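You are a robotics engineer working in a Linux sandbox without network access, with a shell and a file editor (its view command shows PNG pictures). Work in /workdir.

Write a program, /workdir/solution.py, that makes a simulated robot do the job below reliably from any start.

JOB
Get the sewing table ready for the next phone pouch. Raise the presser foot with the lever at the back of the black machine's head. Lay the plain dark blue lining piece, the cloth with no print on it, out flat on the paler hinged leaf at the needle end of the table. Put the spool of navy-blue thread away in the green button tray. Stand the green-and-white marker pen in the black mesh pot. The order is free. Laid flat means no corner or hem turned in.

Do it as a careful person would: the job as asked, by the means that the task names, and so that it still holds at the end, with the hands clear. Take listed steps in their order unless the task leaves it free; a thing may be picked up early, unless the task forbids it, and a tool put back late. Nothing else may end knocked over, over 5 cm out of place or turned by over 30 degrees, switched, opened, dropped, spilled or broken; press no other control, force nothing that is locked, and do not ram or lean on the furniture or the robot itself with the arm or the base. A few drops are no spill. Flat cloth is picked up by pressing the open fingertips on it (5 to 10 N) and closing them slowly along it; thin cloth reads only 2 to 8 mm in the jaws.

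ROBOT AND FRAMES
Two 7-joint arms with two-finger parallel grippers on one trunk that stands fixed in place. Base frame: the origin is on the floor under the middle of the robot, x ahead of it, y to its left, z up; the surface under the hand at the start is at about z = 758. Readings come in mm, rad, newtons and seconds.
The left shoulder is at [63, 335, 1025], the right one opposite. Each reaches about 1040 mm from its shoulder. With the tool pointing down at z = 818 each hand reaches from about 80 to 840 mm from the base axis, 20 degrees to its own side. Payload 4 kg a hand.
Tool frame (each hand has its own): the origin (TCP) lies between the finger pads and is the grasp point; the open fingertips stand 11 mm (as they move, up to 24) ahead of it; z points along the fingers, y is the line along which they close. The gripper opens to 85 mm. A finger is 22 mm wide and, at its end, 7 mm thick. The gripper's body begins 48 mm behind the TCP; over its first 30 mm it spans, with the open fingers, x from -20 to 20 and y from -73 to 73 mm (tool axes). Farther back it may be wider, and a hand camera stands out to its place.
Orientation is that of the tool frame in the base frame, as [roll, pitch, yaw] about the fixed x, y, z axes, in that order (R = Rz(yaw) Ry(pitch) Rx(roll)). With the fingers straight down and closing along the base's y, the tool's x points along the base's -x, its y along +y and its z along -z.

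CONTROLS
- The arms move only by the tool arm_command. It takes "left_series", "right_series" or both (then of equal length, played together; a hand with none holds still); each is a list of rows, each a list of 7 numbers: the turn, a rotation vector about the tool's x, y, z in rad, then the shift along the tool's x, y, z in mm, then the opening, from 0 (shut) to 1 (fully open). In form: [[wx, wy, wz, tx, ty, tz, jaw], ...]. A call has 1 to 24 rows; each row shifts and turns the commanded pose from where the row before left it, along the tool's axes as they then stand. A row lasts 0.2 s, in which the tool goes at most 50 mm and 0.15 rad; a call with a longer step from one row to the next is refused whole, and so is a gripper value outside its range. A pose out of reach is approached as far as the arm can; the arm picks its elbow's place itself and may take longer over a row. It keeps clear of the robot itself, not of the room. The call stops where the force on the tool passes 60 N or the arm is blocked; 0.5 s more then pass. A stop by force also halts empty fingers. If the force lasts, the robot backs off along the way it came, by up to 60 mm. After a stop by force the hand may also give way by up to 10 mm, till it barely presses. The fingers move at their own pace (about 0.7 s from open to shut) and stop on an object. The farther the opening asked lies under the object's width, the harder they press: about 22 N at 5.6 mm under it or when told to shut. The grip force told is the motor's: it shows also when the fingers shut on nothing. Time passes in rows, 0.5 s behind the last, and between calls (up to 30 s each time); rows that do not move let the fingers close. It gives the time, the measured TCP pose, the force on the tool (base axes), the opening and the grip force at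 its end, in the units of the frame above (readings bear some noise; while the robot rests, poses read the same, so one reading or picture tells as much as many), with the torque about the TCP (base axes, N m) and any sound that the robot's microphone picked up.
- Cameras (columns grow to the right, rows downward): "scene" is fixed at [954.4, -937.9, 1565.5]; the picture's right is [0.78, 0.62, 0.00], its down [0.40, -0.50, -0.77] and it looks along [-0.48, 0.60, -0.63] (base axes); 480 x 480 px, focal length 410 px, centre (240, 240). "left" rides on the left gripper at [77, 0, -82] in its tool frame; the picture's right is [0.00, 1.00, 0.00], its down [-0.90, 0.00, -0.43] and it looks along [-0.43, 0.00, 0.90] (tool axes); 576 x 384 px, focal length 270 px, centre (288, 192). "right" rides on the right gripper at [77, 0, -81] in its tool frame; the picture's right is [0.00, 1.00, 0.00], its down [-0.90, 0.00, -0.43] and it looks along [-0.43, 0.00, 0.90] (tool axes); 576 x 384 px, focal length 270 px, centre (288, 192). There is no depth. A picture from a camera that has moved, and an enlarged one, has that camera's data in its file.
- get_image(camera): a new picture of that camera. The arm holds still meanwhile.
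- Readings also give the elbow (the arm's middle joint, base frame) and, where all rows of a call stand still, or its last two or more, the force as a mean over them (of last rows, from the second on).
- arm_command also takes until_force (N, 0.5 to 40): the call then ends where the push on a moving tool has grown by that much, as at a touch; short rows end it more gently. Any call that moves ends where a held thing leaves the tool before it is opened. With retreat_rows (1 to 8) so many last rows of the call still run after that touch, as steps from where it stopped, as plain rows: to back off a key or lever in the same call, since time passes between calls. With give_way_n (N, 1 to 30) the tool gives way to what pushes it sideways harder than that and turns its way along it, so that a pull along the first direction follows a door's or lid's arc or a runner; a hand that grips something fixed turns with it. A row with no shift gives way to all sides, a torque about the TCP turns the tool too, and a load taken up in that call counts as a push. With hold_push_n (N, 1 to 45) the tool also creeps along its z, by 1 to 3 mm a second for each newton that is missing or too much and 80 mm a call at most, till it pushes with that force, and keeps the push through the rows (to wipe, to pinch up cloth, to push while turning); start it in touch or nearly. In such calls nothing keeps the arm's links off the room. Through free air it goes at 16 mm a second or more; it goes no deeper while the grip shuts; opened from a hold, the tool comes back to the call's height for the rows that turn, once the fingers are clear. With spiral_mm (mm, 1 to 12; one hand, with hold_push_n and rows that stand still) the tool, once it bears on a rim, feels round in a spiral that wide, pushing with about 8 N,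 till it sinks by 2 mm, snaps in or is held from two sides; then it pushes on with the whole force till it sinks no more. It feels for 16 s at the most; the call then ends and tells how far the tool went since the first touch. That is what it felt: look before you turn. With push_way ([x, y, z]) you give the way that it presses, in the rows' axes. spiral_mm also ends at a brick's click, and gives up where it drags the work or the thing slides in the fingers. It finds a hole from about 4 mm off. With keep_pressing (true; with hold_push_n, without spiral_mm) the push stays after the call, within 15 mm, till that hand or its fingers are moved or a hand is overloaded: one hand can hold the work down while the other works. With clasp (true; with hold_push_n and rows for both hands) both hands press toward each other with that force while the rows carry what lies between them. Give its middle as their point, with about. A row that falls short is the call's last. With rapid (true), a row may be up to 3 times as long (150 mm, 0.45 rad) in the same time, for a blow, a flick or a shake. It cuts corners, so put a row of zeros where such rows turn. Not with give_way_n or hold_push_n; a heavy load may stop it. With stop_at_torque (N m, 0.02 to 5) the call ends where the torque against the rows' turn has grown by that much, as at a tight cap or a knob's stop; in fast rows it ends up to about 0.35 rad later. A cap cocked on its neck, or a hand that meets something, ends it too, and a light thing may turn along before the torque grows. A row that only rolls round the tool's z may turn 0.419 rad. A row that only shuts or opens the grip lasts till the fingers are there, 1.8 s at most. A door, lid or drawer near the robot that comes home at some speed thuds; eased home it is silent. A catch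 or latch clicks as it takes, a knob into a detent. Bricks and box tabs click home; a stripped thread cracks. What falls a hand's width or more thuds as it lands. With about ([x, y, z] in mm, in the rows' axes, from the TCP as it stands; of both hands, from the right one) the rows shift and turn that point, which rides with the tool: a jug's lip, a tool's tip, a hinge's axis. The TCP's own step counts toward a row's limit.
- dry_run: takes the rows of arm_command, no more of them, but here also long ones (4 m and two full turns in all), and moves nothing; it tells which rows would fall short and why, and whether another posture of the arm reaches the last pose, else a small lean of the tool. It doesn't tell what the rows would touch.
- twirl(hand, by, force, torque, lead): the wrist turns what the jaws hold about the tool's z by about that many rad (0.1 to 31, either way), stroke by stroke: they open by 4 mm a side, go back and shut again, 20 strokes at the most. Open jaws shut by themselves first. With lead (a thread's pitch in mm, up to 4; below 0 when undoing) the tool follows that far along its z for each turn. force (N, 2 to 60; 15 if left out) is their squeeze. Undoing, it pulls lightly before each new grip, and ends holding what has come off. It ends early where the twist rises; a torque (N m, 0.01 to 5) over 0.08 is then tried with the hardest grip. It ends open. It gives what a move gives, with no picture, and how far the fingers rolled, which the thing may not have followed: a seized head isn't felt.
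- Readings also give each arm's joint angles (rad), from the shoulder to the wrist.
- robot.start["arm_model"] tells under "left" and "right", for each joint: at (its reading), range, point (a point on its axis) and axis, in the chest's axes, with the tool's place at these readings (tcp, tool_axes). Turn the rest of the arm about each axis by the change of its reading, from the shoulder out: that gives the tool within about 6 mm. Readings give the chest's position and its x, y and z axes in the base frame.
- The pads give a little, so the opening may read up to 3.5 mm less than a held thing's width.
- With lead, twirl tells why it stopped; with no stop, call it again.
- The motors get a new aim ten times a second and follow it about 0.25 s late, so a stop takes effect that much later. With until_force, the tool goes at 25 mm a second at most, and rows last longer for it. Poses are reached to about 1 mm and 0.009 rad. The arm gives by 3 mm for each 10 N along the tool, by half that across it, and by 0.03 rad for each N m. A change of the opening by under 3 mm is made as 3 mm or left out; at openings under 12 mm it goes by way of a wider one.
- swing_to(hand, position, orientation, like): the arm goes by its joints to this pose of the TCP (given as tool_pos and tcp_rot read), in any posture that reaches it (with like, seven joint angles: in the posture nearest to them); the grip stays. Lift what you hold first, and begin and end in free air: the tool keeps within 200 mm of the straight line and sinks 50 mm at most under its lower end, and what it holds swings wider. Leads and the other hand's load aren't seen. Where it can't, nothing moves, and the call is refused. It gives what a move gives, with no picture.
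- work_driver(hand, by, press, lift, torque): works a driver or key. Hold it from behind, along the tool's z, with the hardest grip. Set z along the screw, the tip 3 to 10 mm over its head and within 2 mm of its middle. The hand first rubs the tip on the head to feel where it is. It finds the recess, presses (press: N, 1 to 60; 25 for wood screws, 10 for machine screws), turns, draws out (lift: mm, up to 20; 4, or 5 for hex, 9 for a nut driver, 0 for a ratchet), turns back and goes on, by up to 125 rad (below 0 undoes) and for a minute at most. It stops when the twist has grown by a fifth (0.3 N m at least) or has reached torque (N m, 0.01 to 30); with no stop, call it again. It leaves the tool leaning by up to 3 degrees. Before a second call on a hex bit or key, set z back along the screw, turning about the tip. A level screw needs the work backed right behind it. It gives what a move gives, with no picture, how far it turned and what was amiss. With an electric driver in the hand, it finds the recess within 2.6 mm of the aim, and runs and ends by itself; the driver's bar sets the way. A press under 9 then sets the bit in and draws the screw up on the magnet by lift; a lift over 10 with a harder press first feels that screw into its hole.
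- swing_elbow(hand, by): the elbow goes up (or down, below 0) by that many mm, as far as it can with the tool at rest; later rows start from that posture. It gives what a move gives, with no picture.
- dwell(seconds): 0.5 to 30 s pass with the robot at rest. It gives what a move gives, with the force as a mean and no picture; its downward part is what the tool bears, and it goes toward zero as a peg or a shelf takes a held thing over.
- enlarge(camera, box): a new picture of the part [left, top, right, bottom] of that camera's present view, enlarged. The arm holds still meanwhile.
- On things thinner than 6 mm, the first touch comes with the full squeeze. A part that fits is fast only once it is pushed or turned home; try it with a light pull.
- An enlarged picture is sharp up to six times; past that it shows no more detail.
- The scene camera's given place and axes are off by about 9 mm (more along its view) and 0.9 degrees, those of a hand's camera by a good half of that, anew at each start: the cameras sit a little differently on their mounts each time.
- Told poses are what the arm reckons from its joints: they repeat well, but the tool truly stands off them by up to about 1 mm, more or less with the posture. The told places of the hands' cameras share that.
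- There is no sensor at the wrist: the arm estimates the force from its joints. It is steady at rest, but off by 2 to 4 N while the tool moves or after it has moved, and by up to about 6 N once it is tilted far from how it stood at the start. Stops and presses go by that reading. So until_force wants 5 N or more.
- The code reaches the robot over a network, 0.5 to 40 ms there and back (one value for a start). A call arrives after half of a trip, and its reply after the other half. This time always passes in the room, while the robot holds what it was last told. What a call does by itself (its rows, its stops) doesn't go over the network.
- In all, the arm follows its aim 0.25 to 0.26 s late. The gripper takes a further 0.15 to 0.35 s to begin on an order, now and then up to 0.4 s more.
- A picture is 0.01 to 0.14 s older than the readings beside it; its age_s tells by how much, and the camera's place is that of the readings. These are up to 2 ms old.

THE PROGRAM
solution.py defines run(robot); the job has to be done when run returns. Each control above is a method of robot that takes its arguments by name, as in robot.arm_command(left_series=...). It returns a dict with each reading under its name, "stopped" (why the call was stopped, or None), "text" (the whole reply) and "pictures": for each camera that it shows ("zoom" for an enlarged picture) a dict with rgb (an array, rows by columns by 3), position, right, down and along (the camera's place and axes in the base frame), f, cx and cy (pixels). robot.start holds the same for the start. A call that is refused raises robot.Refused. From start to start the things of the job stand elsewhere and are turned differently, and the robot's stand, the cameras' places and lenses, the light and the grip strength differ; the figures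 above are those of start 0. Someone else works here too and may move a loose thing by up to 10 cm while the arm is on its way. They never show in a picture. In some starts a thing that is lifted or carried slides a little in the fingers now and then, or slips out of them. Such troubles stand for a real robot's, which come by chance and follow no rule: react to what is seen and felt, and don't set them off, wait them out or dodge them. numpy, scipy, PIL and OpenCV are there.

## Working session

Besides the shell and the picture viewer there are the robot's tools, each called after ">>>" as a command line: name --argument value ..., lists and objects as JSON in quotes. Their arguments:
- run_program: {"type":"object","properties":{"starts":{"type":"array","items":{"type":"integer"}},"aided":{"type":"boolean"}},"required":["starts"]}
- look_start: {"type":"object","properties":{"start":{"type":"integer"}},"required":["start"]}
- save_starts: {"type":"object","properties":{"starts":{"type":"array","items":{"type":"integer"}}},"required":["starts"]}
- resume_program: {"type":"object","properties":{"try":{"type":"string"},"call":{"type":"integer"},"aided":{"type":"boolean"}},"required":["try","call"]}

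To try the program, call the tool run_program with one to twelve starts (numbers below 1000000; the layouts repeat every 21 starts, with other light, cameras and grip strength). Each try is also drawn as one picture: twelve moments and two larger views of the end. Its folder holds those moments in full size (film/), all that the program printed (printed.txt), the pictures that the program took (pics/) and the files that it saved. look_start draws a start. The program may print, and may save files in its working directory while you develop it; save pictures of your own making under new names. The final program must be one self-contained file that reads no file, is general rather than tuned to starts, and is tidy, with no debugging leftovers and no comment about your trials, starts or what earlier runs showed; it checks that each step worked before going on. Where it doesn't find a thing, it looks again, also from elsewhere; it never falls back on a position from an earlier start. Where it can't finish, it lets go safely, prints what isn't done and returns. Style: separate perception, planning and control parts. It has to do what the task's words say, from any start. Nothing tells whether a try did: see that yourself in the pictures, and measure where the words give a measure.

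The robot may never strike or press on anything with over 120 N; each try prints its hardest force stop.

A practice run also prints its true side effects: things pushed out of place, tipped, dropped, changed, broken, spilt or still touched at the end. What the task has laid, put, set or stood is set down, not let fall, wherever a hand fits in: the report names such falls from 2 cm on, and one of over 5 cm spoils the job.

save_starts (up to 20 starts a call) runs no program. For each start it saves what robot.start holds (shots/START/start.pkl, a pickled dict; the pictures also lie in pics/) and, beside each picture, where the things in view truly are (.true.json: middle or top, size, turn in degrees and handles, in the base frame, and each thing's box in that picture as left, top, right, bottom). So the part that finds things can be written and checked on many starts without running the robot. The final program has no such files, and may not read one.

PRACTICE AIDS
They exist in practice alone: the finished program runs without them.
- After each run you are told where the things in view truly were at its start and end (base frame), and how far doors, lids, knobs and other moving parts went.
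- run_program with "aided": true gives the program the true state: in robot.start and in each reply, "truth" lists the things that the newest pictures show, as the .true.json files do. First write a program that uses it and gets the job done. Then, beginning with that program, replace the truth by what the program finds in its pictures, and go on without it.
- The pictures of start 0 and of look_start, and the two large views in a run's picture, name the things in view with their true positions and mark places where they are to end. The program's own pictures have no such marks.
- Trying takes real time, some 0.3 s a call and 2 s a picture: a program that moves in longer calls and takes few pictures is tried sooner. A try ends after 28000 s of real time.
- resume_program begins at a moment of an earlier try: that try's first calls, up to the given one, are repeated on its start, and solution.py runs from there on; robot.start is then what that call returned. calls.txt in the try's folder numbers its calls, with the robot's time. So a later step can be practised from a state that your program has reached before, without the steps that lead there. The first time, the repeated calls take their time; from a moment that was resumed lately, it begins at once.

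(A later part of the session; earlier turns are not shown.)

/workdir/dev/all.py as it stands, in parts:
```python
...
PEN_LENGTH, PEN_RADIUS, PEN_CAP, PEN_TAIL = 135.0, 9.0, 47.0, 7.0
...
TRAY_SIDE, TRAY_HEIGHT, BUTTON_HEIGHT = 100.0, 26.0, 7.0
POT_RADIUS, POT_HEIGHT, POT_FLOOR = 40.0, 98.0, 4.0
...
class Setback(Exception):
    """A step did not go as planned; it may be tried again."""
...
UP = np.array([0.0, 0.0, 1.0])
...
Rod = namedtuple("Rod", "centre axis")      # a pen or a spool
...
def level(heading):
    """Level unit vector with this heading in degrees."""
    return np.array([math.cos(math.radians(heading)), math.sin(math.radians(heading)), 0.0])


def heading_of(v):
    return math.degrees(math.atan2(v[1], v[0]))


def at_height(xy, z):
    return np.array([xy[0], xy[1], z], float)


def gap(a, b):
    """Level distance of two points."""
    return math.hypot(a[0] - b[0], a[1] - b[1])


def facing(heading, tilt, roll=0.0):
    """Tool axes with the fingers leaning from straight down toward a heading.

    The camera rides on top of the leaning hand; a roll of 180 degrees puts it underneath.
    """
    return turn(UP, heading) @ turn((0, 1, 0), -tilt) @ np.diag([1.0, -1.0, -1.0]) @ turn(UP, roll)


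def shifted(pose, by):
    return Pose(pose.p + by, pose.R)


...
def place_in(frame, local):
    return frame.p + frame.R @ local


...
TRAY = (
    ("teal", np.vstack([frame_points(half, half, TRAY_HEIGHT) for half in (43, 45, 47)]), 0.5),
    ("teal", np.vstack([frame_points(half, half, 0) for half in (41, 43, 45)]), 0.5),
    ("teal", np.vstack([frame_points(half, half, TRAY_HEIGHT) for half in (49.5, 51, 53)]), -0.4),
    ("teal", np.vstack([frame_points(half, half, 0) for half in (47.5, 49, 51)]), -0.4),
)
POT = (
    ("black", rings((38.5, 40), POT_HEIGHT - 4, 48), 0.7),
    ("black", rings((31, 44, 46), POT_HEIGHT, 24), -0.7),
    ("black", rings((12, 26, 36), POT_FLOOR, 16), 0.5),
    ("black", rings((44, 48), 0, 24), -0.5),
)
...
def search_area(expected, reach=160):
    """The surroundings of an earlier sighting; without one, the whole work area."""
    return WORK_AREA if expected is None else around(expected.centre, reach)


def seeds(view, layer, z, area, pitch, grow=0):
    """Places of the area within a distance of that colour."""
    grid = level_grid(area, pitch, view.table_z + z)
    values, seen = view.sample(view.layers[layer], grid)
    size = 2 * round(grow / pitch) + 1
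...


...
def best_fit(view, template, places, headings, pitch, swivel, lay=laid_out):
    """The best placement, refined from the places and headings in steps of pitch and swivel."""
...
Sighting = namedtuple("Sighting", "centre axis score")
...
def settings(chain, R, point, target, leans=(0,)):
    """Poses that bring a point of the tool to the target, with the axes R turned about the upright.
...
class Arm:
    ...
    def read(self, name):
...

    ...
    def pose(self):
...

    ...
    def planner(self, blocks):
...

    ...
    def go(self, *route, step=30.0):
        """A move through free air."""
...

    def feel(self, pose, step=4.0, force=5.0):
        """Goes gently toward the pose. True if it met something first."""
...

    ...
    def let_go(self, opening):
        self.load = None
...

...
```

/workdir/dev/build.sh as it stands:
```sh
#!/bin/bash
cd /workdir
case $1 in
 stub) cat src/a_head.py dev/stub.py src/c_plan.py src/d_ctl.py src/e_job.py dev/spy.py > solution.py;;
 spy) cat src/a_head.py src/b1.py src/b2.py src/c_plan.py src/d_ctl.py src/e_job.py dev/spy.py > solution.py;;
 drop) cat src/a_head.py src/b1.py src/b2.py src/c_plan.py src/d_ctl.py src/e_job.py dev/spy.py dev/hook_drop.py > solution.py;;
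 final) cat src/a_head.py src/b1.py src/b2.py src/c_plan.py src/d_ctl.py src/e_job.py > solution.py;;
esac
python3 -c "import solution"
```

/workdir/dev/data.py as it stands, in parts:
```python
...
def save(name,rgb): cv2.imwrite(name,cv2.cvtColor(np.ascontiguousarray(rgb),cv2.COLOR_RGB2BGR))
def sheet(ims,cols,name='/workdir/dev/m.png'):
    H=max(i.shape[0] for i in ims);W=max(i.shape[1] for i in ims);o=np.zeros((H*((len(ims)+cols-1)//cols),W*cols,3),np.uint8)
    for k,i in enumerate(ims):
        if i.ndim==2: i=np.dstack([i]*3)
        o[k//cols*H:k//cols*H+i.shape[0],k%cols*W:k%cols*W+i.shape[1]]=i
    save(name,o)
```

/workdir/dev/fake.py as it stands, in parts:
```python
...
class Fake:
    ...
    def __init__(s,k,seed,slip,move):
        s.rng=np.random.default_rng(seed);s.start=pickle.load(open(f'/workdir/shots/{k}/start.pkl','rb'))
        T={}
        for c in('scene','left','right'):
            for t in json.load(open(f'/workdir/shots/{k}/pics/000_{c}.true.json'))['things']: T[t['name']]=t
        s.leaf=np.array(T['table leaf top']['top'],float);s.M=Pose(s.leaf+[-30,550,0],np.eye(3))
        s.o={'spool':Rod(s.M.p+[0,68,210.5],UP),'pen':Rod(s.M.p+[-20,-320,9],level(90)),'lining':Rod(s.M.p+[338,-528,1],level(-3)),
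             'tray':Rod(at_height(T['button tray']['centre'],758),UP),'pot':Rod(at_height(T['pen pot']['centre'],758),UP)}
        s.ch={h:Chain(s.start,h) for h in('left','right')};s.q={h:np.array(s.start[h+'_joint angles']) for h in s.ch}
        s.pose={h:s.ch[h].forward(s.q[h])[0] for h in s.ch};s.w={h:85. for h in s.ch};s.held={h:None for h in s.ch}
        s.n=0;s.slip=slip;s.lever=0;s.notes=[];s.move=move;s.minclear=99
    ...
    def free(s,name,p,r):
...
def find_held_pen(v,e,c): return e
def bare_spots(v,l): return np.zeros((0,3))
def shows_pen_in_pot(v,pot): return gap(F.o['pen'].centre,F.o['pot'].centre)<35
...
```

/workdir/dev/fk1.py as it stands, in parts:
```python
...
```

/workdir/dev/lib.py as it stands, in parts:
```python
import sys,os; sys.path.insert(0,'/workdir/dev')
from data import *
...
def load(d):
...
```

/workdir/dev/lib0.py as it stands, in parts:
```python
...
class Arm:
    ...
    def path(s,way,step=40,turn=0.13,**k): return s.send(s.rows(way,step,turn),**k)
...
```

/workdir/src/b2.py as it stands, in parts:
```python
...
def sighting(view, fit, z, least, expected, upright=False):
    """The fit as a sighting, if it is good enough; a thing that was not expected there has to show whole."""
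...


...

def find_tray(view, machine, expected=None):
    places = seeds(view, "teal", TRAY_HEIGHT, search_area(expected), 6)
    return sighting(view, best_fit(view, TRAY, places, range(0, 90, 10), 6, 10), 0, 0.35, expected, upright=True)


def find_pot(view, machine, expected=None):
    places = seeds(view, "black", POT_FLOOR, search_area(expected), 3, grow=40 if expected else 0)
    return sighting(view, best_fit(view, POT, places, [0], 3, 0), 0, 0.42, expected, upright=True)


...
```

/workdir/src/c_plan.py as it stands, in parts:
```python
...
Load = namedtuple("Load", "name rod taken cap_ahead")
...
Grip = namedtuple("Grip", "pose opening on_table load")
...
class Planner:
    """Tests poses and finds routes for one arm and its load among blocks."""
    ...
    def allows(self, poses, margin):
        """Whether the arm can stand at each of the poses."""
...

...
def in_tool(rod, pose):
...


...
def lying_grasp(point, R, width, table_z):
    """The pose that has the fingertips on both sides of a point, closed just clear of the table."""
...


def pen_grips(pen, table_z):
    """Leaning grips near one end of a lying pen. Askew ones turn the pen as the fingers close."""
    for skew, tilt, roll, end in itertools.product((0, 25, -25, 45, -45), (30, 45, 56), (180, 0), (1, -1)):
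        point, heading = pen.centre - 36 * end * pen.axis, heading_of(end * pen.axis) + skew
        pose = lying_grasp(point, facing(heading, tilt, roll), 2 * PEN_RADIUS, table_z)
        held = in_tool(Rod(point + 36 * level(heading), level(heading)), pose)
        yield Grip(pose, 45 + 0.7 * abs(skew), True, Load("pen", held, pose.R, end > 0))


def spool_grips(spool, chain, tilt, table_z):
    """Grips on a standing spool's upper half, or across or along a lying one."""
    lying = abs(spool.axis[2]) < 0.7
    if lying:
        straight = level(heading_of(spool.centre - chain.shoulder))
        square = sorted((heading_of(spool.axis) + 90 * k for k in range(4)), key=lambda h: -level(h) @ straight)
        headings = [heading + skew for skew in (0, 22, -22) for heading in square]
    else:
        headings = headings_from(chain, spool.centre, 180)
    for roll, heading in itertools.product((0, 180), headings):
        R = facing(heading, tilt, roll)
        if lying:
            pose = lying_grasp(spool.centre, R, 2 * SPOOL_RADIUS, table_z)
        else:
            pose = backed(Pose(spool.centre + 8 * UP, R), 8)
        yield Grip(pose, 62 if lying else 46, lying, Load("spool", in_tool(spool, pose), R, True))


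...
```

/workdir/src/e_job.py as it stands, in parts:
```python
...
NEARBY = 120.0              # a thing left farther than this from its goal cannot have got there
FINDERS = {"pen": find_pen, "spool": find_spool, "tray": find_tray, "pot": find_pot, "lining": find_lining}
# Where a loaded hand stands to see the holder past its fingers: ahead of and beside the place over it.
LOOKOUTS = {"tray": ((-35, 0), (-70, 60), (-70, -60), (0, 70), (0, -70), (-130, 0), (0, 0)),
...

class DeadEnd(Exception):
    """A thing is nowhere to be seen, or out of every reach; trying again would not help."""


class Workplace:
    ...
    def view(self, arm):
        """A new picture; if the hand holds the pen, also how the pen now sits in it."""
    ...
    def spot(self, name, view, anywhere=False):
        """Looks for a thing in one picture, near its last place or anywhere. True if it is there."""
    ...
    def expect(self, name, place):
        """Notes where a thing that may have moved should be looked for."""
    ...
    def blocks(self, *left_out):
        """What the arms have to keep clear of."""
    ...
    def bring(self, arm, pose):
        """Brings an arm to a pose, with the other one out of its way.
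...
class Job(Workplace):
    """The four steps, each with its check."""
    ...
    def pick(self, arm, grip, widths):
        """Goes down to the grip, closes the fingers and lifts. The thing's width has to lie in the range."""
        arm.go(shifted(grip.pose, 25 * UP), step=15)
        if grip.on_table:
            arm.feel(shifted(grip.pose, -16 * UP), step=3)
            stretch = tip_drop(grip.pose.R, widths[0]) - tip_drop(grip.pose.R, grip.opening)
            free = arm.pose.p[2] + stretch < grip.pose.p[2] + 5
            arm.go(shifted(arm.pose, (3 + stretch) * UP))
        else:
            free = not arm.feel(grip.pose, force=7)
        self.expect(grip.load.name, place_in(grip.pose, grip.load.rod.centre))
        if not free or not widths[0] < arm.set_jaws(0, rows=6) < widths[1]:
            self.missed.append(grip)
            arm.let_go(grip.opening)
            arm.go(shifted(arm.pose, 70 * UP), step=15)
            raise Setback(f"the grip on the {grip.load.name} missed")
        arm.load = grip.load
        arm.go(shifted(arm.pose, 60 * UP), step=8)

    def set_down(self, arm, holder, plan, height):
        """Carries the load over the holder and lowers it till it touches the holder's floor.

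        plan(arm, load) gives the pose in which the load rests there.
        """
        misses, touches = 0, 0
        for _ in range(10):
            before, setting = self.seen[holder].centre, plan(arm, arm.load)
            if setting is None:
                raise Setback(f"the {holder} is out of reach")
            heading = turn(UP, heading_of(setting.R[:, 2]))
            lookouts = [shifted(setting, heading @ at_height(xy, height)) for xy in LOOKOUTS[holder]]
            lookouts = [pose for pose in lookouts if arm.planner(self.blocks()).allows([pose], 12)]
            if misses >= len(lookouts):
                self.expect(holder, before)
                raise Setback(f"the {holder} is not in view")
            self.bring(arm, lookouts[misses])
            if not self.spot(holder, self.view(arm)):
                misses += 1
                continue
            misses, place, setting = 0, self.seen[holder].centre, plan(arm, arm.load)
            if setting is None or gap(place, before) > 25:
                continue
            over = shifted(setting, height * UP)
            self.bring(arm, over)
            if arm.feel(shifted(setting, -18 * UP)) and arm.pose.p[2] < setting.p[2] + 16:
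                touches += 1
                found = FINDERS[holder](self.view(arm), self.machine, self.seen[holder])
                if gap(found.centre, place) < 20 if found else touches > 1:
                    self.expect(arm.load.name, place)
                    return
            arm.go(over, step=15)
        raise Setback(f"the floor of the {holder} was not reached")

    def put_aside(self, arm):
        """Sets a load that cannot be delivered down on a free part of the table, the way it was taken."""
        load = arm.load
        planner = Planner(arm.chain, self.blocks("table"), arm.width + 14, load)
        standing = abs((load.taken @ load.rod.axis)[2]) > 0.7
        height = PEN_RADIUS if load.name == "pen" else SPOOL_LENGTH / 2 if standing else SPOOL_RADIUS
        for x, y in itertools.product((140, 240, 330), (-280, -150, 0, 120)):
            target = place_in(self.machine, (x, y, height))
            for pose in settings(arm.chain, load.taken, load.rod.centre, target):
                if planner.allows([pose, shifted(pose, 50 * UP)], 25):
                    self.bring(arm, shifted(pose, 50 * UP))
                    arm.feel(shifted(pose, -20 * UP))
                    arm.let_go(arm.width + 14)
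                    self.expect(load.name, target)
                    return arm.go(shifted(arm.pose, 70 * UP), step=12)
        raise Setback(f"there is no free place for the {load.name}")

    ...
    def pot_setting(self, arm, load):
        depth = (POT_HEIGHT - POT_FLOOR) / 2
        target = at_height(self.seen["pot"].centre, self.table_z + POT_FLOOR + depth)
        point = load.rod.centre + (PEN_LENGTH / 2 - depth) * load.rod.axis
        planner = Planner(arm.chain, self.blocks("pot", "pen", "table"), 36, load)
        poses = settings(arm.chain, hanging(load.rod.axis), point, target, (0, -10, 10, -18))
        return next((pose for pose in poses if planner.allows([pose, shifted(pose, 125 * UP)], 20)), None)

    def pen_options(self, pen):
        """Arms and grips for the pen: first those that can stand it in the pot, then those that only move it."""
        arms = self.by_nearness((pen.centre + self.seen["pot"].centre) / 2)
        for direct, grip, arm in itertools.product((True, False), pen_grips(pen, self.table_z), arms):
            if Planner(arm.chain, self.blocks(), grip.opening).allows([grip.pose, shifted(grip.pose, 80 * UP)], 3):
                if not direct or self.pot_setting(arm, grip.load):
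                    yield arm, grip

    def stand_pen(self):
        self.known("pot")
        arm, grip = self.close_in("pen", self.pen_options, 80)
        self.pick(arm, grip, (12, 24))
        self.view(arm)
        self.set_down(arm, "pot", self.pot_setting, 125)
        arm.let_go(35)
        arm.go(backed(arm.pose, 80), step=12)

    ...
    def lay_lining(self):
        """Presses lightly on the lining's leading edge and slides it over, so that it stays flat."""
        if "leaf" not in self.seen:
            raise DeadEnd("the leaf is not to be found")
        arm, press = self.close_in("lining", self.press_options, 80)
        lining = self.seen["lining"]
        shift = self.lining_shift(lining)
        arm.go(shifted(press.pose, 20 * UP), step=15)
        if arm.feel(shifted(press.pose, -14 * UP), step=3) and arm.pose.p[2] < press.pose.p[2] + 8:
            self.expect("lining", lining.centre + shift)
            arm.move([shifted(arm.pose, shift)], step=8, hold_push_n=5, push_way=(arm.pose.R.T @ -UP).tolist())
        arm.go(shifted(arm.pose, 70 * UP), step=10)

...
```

```bash
cd /workdir && cat > /tmp/t2.py <<'E'
import sys;sys.path.insert(0,'/workdir/dev')
from lib import *
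import glob
ims=[]
for d in sorted(glob.glob('runs/01[256]_*')):
    R,mc=load(d)
    for e in R:
        if 'set_down' in e['tag']:
            name='pot' if 'pen' in e['tag'] else 'tray'
            T=np.array(e['truth']['pen pot' if name=='pot' else 'button tray']['centre'],float)
            v=e['view']()
            if v.tool.p[2]>(900 if name=='pot' else 820): continue
            ex=Sighting(at_height(T,758),UP,1)
            if name=='pot':
                places = seeds(v, "black", POT_FLOOR, search_area(ex), 3, grow=40);f=best_fit(v, POT, places, [0], 3, 0)
                ims.append(cv2.resize(v.rgb,(288,192)));cv2.putText(ims[-1],e['id'],(2,12),0,.5,(255,255,0),1)
            else:
                places = seeds(v, "teal", TRAY_HEIGHT, search_area(ex), 6);f=best_fit(v, TRAY, places, range(0, 90, 10), 6, 10)
            print(e['id'],name,round(f.score,2),round(f.in_sight,2),(f.placement[:2]-T[:2]).round())
while len(ims)%4: ims.append(ims[0]*0)
cv2.imwrite('dev/m.png',np.vstack([np.hstack(ims[i:i+4]) for i in range(0,len(ims),4)])[...,::-1])
E
OMP_NUM_THREADS=1 python3 /tmp/t2.py
```

```text
13/48 tray 0.58 0.62 [1. 0.]
13/75 pot 0.82 0.62 [ 2. -0.]
17/50 tray 0.55 0.69 [1. 2.]
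17/74 pot 0.79 0.6 [2. 0.]
18/49 tray 0.56 0.67 [-1.  1.]
18/77 pot 0.76 0.59 [-2. -0.]
19/48 tray 0.56 0.68 [1. 1.]
19/75 pot 0.82 0.61 [ 1. -0.]
21/48 tray 0.54 0.72 [ 1. -1.]
21/76 pot 0.71 0.61 [ 0. -2.]
22/51 tray 0.59 0.72 [0. 1.]
22/75 pot 0.75 0.62 [0. 2.]
23/49 tray 0.57 0.69 [3. 1.]
23/76 pot 0.87 0.6 [ 0. -0.]
8/48 tray 0.6 0.65 [-0.  1.]
8/105 pot 0.86 0.64 [1. 1.]
28/50 tray 0.59 0.71 [-0.  0.]
28/151 pot 0.91 0.62 [-0.  2.]
32/51 tray 0.59 0.67 [-0.  1.]
32/78 pot 0.94 0.59 [0. 1.]
29/69 tray 0.57 0.67 [ 1. -0.]
29/118 pot 0.56 0.84 [37. -8.]
29/156 pot 0.94 0.59 [-1. -1.]
30/98 tray 0.6 0.72 [-1.  2.]
30/125 pot 0.73 0.63 [ 0. -1.]
33/78 tray 0.59 0.68 [ 1. -0.]
33/104 pot 0.72 0.63 [-0. -1.]
```

View /workdir/dev/m.png

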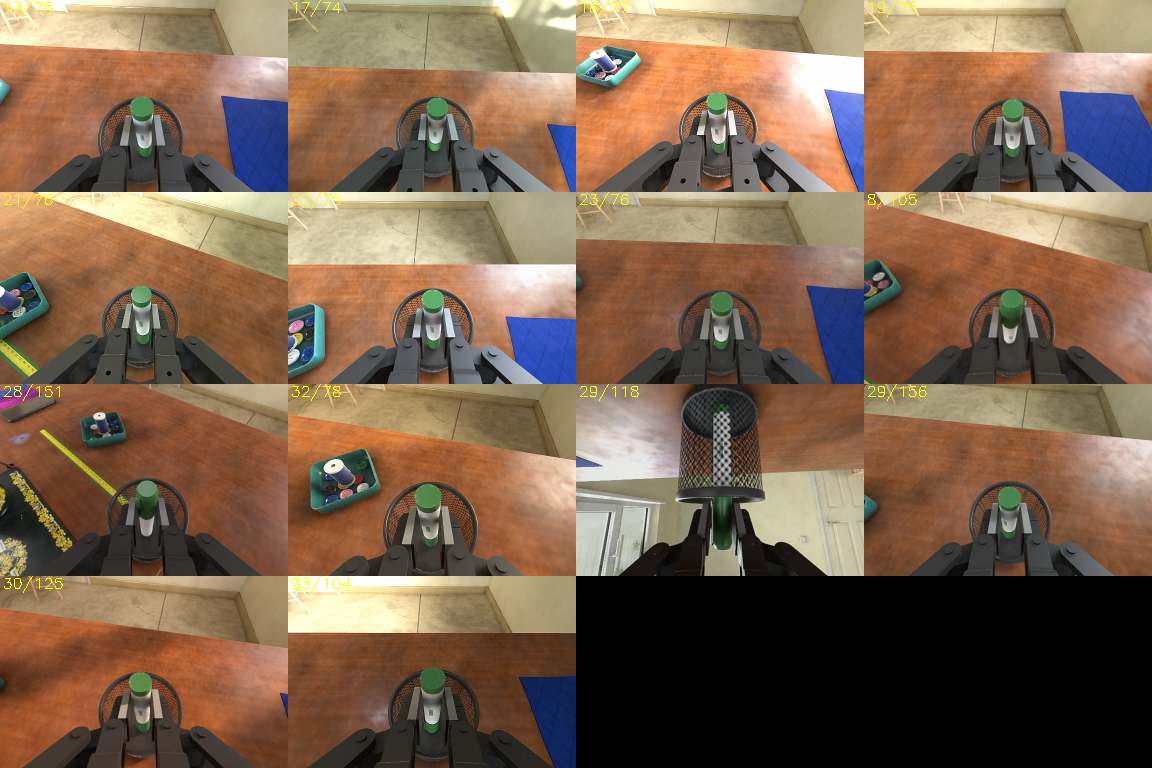

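```bash
cd /workdir && cat > /tmp/t3.py <<'E'
import sys;sys.path.insert(0,'/workdir/dev')
from lib import *
import glob
for d in sorted(glob.glob('runs/01[356]_*')):
    R,mc=load(d)
    for e in R:
        if 'set_down' in e['tag'] and 'pen' in e['tag']:
            T=np.array(e['truth']['pen pot']['centre'],float)
            v=e['view']()
            ex=Sighting(at_height(T,758),UP,1)
            places = seeds(v, "black", POT_FLOOR, search_area(ex), 3, grow=40);f=best_fit(v, POT, places, [0], 3, 0)
            g=best_fit(v,POT,T[None,:2],[0],3,0)
            print(e['id'],round(v.tool.p[2]),'eye',round(v.eye[2]),round(gap(v.eye,T)),round(f.score,2),round(f.in_sight,2),(f.placement[:2]-T[:2]).round(),'at',round(g.score,2),(g.placement[:2]-T[:2]).round())
E
OMP_NUM_THREADS=1 python3 /tmp/t3.py
```

```text
24/264 1001 eye 1109 182 0.7 0.9 [2. 0.] at 0.7 [1. 0.]
24/269 881 eye 991 37 0.94 0.62 [-1.  1.] at 0.94 [-1.  1.]
25/120 999 eye 1103 179 0.55 0.89 [2. 0.] at 0.55 [2. 0.]
25/125 877 eye 980 43 0.77 0.59 [0. 1.] at 0.76 [1. 0.]
26/197 992 eye 1110 183 0.73 0.94 [2. 0.] at 0.73 [2. 0.]
26/202 878 eye 997 49 0.86 0.59 [-0.  0.] at 0.86 [-0.  0.]
27/119 997 eye 1115 190 0.63 0.88 [ 2. -1.] at 0.63 [ 2. -1.]
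27/124 874 eye 992 55 0.76 0.59 [-1. -0.] at 0.76 [-1. -0.]
28/489 1001 eye 1108 180 0.75 0.9 [1. 2.] at 0.75 [1. 2.]
28/494 884 eye 991 47 0.92 0.62 [0. 3.] at 0.92 [0. 3.]
29/294 1000 eye 1106 179 0.86 0.92 [ 0. -1.] at 0.85 [ 0. -1.]
29/299 878 eye 984 41 0.84 0.61 [ 1. -1.] at 0.84 [ 1. -1.]
28/146 1002 eye 1110 183 0.75 0.91 [0. 2.] at 0.75 [0. 2.]
28/151 877 eye 986 48 0.91 0.62 [-0.  2.] at 0.89 [1. 3.]
32/73 989 eye 1087 172 0.78 0.96 [-0.  0.] at 0.78 [-0.  0.]
32/78 875 eye 973 35 0.94 0.59 [0. 1.] at 0.94 [0. 1.]
25/71 998 eye 1100 179 0.55 0.89 [ 2. -0.] at 0.55 [2. 0.]
29/113 1011 eye 997 256 0.64 0.98 [-3.  0.] at 0.64 [-3.  0.]
29/118 879 eye 865 128 0.56 0.84 [37. -8.] at 0.5 [ 1. -2.]
29/143 989 eye 1096 179 0.85 0.94 [-2. -1.] at 0.85 [-2. -1.]
29/151 987 eye 1095 173 0.84 0.97 [-1. -0.] at 0.84 [-1. -0.]
29/156 879 eye 987 36 0.94 0.59 [-1. -1.] at 0.94 [-1. -0.]
30/120 995 eye 1102 182 0.57 0.92 [ 0. -2.] at 0.57 [ 0. -2.]
30/125 879 eye 987 46 0.73 0.63 [ 0. -1.] at 0.73 [ 0. -1.]
33/99 998 eye 1093 182 0.78 0.88 [-0.  0.] at 0.78 [-0.  0.]
33/104 877 eye 972 44 0.72 0.63 [-0. -1.] at 0.71 [-1. -1.]
```

```bash
cd /workdir && python3 - <<'E'
def sub(f,a,b):
    s=open(f).read();assert s.count(a)==1,(f,a,s.count(a));open(f,'w').write(s.replace(a,b))
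sub('src/b2.py','''def find_tray(view, machine, expected=None):
    places = seeds(view, "teal", TRAY_HEIGHT, search_area(expected), 6)
    return sighting(view, best_fit(view, TRAY, places, range(0, 90, 10), 6, 10), 0, 0.35, expected, upright=True)


def find_pot(view, machine, expected=None):
    places = seeds(view, "black", POT_FLOOR, search_area(expected), 3, grow=40 if expected else 0)
    return sighting(view, best_fit(view, POT, places, [0], 3, 0), 0, 0.42, expected, upright=True)
''','''def fit_holder(view, name, places, expected):
    """The tray or the pot, at or very near one of the places."""
    if name == "tray":
        return sighting(view, best_fit(view, TRAY, places, range(0, 90, 10), 6, 10), 0, 0.35, expected, upright=True)
    return sighting(view, best_fit(view, POT, places, [0], 3, 0), 0, 0.42, expected, upright=True)


def find_tray(view, machine, expected=None):
    return fit_holder(view, "tray", seeds(view, "teal", TRAY_HEIGHT, search_area(expected), 6), expected)


def find_pot(view, machine, expected=None):
    places = seeds(view, "black", POT_FLOOR, search_area(expected), 3, grow=40 if expected else 0)
    return fit_holder(view, "pot", places, expected)
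''')
sub('src/e_job.py','''                found = FINDERS[holder](self.view(arm), self.machine, self.seen[holder])
                if gap(found.centre, place) < 20 if found else touches > 1:
''','''                if fit_holder(self.view(arm), holder, place[None, :2], self.seen[holder]) or touches > 2:
''')
sub('src/e_job.py','(3 + stretch) * UP','(1.5 + stretch) * UP')
sub('src/c_plan.py','for skew in (0, 22, -22) for heading in square]','for skew in (0, 22, -22, 40) for heading in square]')
sub('src/e_job.py','''        if arm.feel(shifted(press.pose, -14 * UP), step=3) and arm.pose.p[2] < press.pose.p[2] + 8:
            self.expect''','''        touches = arm.feel(shifted(press.pose, -14 * UP), step=3) and arm.pose.p[2] < press.pose.p[2] + 8
        self.spot("lining", self.view(arm))
        if touches and gap(self.seen["lining"].centre, lining.centre) < 20:
            self.expect''')
sub('dev/fake.py','def bare_spots','''def fit_holder(v,n,places,e): return gap(F.o[n].centre,places[0])<15
def bare_spots''')
E
cat > dev/penreach.py <<'E'
import sys;sys.path.insert(0,'/workdir/dev')
import fake
from fake import *
def t(seed):
    F=Fake(seed%21,seed,0,{});fake.F=F;J=Job(F);J.machine=F.M;rng=F.rng
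    J.seen={n:Sighting(*F.o[n],1) for n in('pot','tray','lining')};J.seen['spool']=Sighting(F.o['tray'].centre,UP,1)
    pot=F.o['pot'].centre
    while True:
        a=level(rng.uniform(0,360))
        c=(pot+np.r_[rng.normal(0,70,2),9]) if mode==0 else pot+rng.uniform(0,1)*(F.M.p+[-20,-320,0]-pot)+np.r_[rng.normal(0,70,2),9]
        P=c+np.linspace(-60,60,9)[:,None]*a;F.o['pen']=Rod(np.zeros(3),UP)
        if all(F.free('pen',p,7) for p in P): break
    tt=time.process_time();o=next(J.pen_options(Sighting(c,a,1)),None)
    res='none' if o is None else 'direct' if J.pot_setting(o[0],o[1].load) else 'move'
    return res,seed,(c-F.M.p).round().tolist(),round(heading_of(a)),(c-pot).round().tolist(),round(min(gap(p,pot) for p in P)),round(time.process_time()-tt,1)
if __name__=='__main__':
    from multiprocessing import Pool
    for mode in(0,1):
        R=Pool(2).map(t,range(300));print(collections.Counter(r[0] for r in R),max(r[-1] for r in R))
        for r in [r for r in R if r[0]=='none'][:14]: print(r)
E
OMP_NUM_THREADS=1 python3 dev/penreach.py
```

```text
Counter({'direct': 222, 'none': 78}) 1.2
('none', 1, [461.0, -300.0, 9.0], -18, [63.0, 31.0, 9.0], 50, 0.2)
('none', 2, [445.0, -212.0, 9.0], 33, [126.0, 80.0, 9.0], 89, 0.2)
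('none', 6, [519.0, -97.0, 9.0], -117, [95.0, 46.0, 9.0], 68, 0.0)
('none', 7, [266.0, -203.0, 9.0], 2, [94.0, -34.0, 9.0], 50, 0.4)
('none', 9, [349.0, -340.0, 9.0], -47, [17.0, -116.0, 9.0], 76, 0.1)
('none', 11, [440.0, -121.0, 9.0], 46, [95.0, 86.0, 9.0], 68, 0.1)
('none', 16, [229.0, -78.0, 9.0], -156, [44.0, 73.0, 9.0], 49, 0.4)
('none', 18, [431.0, -184.0, 9.0], 30, [141.0, 65.0, 9.0], 95, 0.2)
('none', 19, [388.0, -331.0, 9.0], 151, [70.0, 29.0, 9.0], 59, 0.2)
('none', 27, [485.0, -155.0, 9.0], 116, [61.0, -12.0, 9.0], 50, 0.0)
('none', 28, [192.0, -104.0, 9.0], 12, [20.0, 65.0, 9.0], 60, 0.5)
('none', 29, [155.0, -170.0, 9.0], -6, [-156.0, 4.0, 9.0], 97, 0.6)
('none', 36, [522.0, -220.0, 9.0], 145, [78.0, 9.0, 9.0], 52, 0.1)
('none', 44, [377.0, -251.0, 9.0], -11, [58.0, 41.0, 9.0], 51, 0.3)
Counter({'direct': 292, 'none': 7, 'move': 1}) 1.4
('none', 35, [50.0, -38.0, 9.0], 35, [-100.0, -4.0, 9.0], 59, 1.4)
('none', 72, [371.0, -343.0, 9.0], -58, [39.0, -119.0, 9.0], 68, 0.1)
('none', 75, [103.0, -240.0, 9.0], -24, [-247.0, 57.0, 9.0], 195, 0.7)
('none', 123, [363.0, -239.0, 9.0], -114, [73.0, 10.0, 9.0], 63, 0.1)
('none', 136, [428.0, -279.0, 9.0], 46, [72.0, 115.0, 9.0], 78, 0.2)
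('none', 227, [152.0, -181.0, 9.0], 179, [-241.0, 74.0, 9.0], 195, 0.6)
('none', 279, [452.0, -48.0, 9.0], 110, [28.0, 95.0, 9.0], 62, 0.1)
```

```bash
cd /workdir && python3 - <<'E'
def sub(f,a,b):
    s=open(f).read();assert s.count(a)==1,(f,a,s.count(a));open(f,'w').write(s.replace(a,b))
s=open('src/c_plan.py').read()
a=s.index('def pen_grips');b=s.index('def spool_grips')
s=s[:a]+'''def pen_grips(pen, table_z, offsets, tilts):
    """Leaning grips on a lying pen, that far behind its middle. Askew ones turn the pen as the fingers close."""
    skews = (0, 25, -25, 42, -42, 55, -55)
    for skew, offset, tilt, roll, end in itertools.product(skews, offsets, tilts, (180, 0), (1, -1)):
        point, heading = pen.centre - offset * end * pen.axis, heading_of(end * pen.axis) + skew
        pose = lying_grasp(point, facing(heading, tilt, roll), 2 * PEN_RADIUS, table_z)
        held = in_tool(Rod(point + offset * level(heading), level(heading)), pose)
        yield Grip(pose, 45 + 0.7 * abs(skew), True, Load("pen", held, pose.R, end > 0))


'''+s[b:]
open('src/c_plan.py','w').write(s)
s=open('src/e_job.py').read()
a=s.index('        for direct, grip, arm in');b=s.index('    def stand_pen')
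s=s[:a]+'''        for direct, offsets, tilts in ((True, (36, 48), (30, 45, 56)), (False, (0, 45, -45), (15, 30, 42, 54))):
            for grip, arm in itertools.product(pen_grips(pen, self.table_z, offsets, tilts), arms):
                if Planner(arm.chain, self.blocks(), grip.opening).allows([grip.pose, shifted(grip.pose, 80 * UP)], 3):
                    if not direct or self.pot_setting(arm, grip.load):
                        yield arm, grip

'''+s[b:]
open('src/e_job.py','w').write(s)
E
sed -i "s/res='none' if o is None else 'direct' if J.pot_setting(o\[0\],o\[1\].load) else 'move'/res='none' if o is None else 'direct' if J.pot_setting(o[0],o[1].load) and (o[1].load.rod.centre-(0,0,20))@o[1].load.rod.axis>30 else 'move'/" dev/penreach.py
OMP_NUM_THREADS=1 python3 dev/penreach.py
```

```text
Counter({'direct': 239, 'none': 37, 'move': 24}) 4.3
('none', 1, [461.0, -300.0, 9.0], -18, [63.0, 31.0, 9.0], 50, 0.4)
('none', 6, [519.0, -97.0, 9.0], -117, [95.0, 46.0, 9.0], 68, 0.2)
('none', 11, [440.0, -121.0, 9.0], 46, [95.0, 86.0, 9.0], 68, 0.4)
('none', 19, [388.0, -331.0, 9.0], 151, [70.0, 29.0, 9.0], 59, 0.4)
('none', 27, [485.0, -155.0, 9.0], 116, [61.0, -12.0, 9.0], 50, 0.1)
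('none', 36, [522.0, -220.0, 9.0], 145, [78.0, 9.0, 9.0], 52, 0.2)
('none', 48, [518.0, -130.0, 9.0], 140, [94.0, 13.0, 9.0], 72, 0.1)
('none', 51, [456.0, -249.0, 9.0], -70, [124.0, -25.0, 9.0], 109, 0.1)
('none', 67, [421.0, -121.0, 9.0], 107, [100.0, 59.0, 9.0], 113, 0.2)
('none', 68, [356.0, -224.0, 9.0], 174, [60.0, 50.0, 9.0], 56, 0.6)
('none', 81, [376.0, -246.0, 9.0], -140, [86.0, 3.0, 9.0], 53, 0.6)
('none', 90, [508.0, -98.0, 9.0], -108, [84.0, 45.0, 9.0], 66, 0.1)
('none', 104, [429.0, -371.0, 9.0], -63, [73.0, -29.0, 9.0], 52, 0.5)
('none', 114, [416.0, -210.0, 9.0], -107, [84.0, 14.0, 9.0], 77, 0.2)
Counter({'direct': 294, 'move': 4, 'none': 2}) 4.5
('none', 35, [50.0, -38.0, 9.0], 35, [-100.0, -4.0, 9.0], 59, 4.5)
('none', 279, [452.0, -48.0, 9.0], 110, [28.0, 95.0, 9.0], 62, 0.1)
```

```bash
cd /workdir && python3 - <<'E'
def sub(f,a,b):
    s=open(f).read();assert s.count(a)==1,(f,a,s.count(a));open(f,'w').write(s.replace(a,b))
sub('src/e_job.py','''        depth = (POT_HEIGHT - POT_FLOOR) / 2
''','''        if (load.rod.centre - (0, 0, 20)) @ load.rod.axis < 20:
            return None     # too little of the pen hangs under the fingers
        depth = (POT_HEIGHT - POT_FLOOR) / 2
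''')
sub('src/e_job.py','''        for x, y in itertools.product((140, 240, 330), (-280, -150, 0, 120)):
            target = place_in(self.machine, (x, y, height))
''','''        holder = self.seen["pot" if load.name == "pen" else "tray"].centre
        targets = [place_in(self.machine, (x, y, height)) for x, y in FREE_SPOTS]
        for target in sorted(targets, key=lambda spot: abs(gap(spot, holder) - 200)):
''')
sub('src/e_job.py','''FINDERS = {''','''FREE_SPOTS = tuple(itertools.product((150, 230, 310), (-280, -150, 0, 120)))    # in the machine's frame
FINDERS = {''')
E
export OMP_NUM_THREADS=1;  timeout 570 python3 dev/fake.py 0 1 200 168 | cut -c1-330
```

```text
(13, 223, True, 146, 1, [('moved', 'pot', [231.0, -330.0, 0.0])], {'Setback: the pot is not in view.': 1})
(3, 234, True, 148, 1, [('moved', 'pot', [294.0, -327.0, 0.0])], {'Setback: the pot is not in view.': 1})
(17, 290, True, 144, 1, [('moved', 'pot', [297.0, -279.0, 0.0])], {'Setback: the pot is not in view.': 1})
(2, 359, True, 146, 1, [('moved', 'pot', [224.0, -269.0, 0.0])], {'Setback: the pot is not in view.': 1, 'Setback: the right arm fell short of its aim.': 1})
(4, 361, False, 283, 8, [('moved', 'tray', [511.0, 51.0, 0.0])], {'Setback: the tray is out of reach.': 12, 'Not done: put the spool in the tray.': 1})
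ok 167 of 168
```

```bash
cd /workdir && python3 - <<'E'
def sub(f,a,b):
    s=open(f).read();assert s.count(a)==1,(f,a,s.count(a));open(f,'w').write(s.replace(a,b))
s=open('src/e_job.py').read()
a=s.index('# Where a loaded hand stands');b=s.index('class DeadEnd')
s=s[:a]+'''# Where a loaded hand stands to see the holder past its fingers: ahead of, beside and above the place over it.
LOOKOUTS = {
    "tray": ((-35, 0, 0), (-70, 60, 0), (-70, -60, 0), (0, 70, 0), (0, -70, 0), (-130, 0, 60), (0, 0, 0)),
    "pot": ((-120, 70, 0), (-120, -70, 0), (-50, 110, 0), (-50, -110, 0), (-220, 80, 80), (-220, -80, 80),
            (0, 120, 0), (0, -120, 0), (-80, 0, 0)),
}


'''+s[b:]
open('src/e_job.py','w').write(s)
sub('src/e_job.py','''[shifted(setting, heading @ at_height(xy, height)) for xy in LOOKOUTS[holder]]''','''[shifted(setting, heading @ offset + height * UP) for offset in LOOKOUTS[holder]]''')
sub('src/e_job.py','''        for _ in range(10):
            before, setting''','''        for _ in range(14):
            before, setting''')
s=open('src/e_job.py').read()
a=s.index('            for pose in settings(arm.chain, load.taken, load.rod.centre, target):');b=s.index('        raise Setback(f"there is no free place')
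s=s[:a]+'''            poses = settings(arm.chain, load.taken, load.rod.centre, target)
            pose = next((pose for pose in poses if planner.allows([pose, shifted(pose, 120 * UP)], 25)), None)
            if pose is None:
                continue
            over = shifted(pose, 120 * UP)
            self.bring(arm, over)
            if arm.feel(shifted(pose, -30 * UP)) and arm.pose.p[2] < pose.p[2] + 25:
                arm.let_go(arm.width + 14)
                self.expect(load.name, target)
            arm.go(over, step=12)
            if arm.load is None:
                return
'''+s[b:]
open('src/e_job.py','w').write(s)
E
export OMP_NUM_THREADS=1;  timeout 570 python3 dev/fake.py 0 1 200 168 | cut -c1-330; python3 dev/fk1.py 4 361 0 1 2>&1 | cut -c1-250 | tail -3; dev/build.sh spy
```

```text
(2, 359, True, 121, 1, [('moved', 'pot', [224.0, -269.0, 0.0])], {'Setback: the right arm fell short of its aim.': 1})
(4, 361, False, 295, 9, [('moved', 'tray', [511.0, 51.0, 0.0])], {'Setback: the tray is out of reach.': 12, 'Not done: put the spool in the tray.': 1})
ok 167 of 168
RAISE 281 ('the tray is out of reach',) put_spool_away/set_down {}
(4, 361, False, 295, 9, [('moved', 'tray', [511.0, 51.0, 0.0])], {'Setback: the tray is out of reach.': 12, 'Not done: put the spool in the tray.': 1})
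{'spool': ([810.0, 50.0, 781.0], [0.0, -0.0, 1.0]), 'pen': ([818.0, -129.0, 831.0], [0.0, 0.0, -1.0]), 'lining': ([530.0, -501.0, 759.0], [1.0, -0.1, 0.0]), 'tray': ([1011.0, 101.0, 758.0], [0.0, 0.0, 1.0]), 'pot': ([821.0, -130.0, 758.0], [0.0, 0.0,
```

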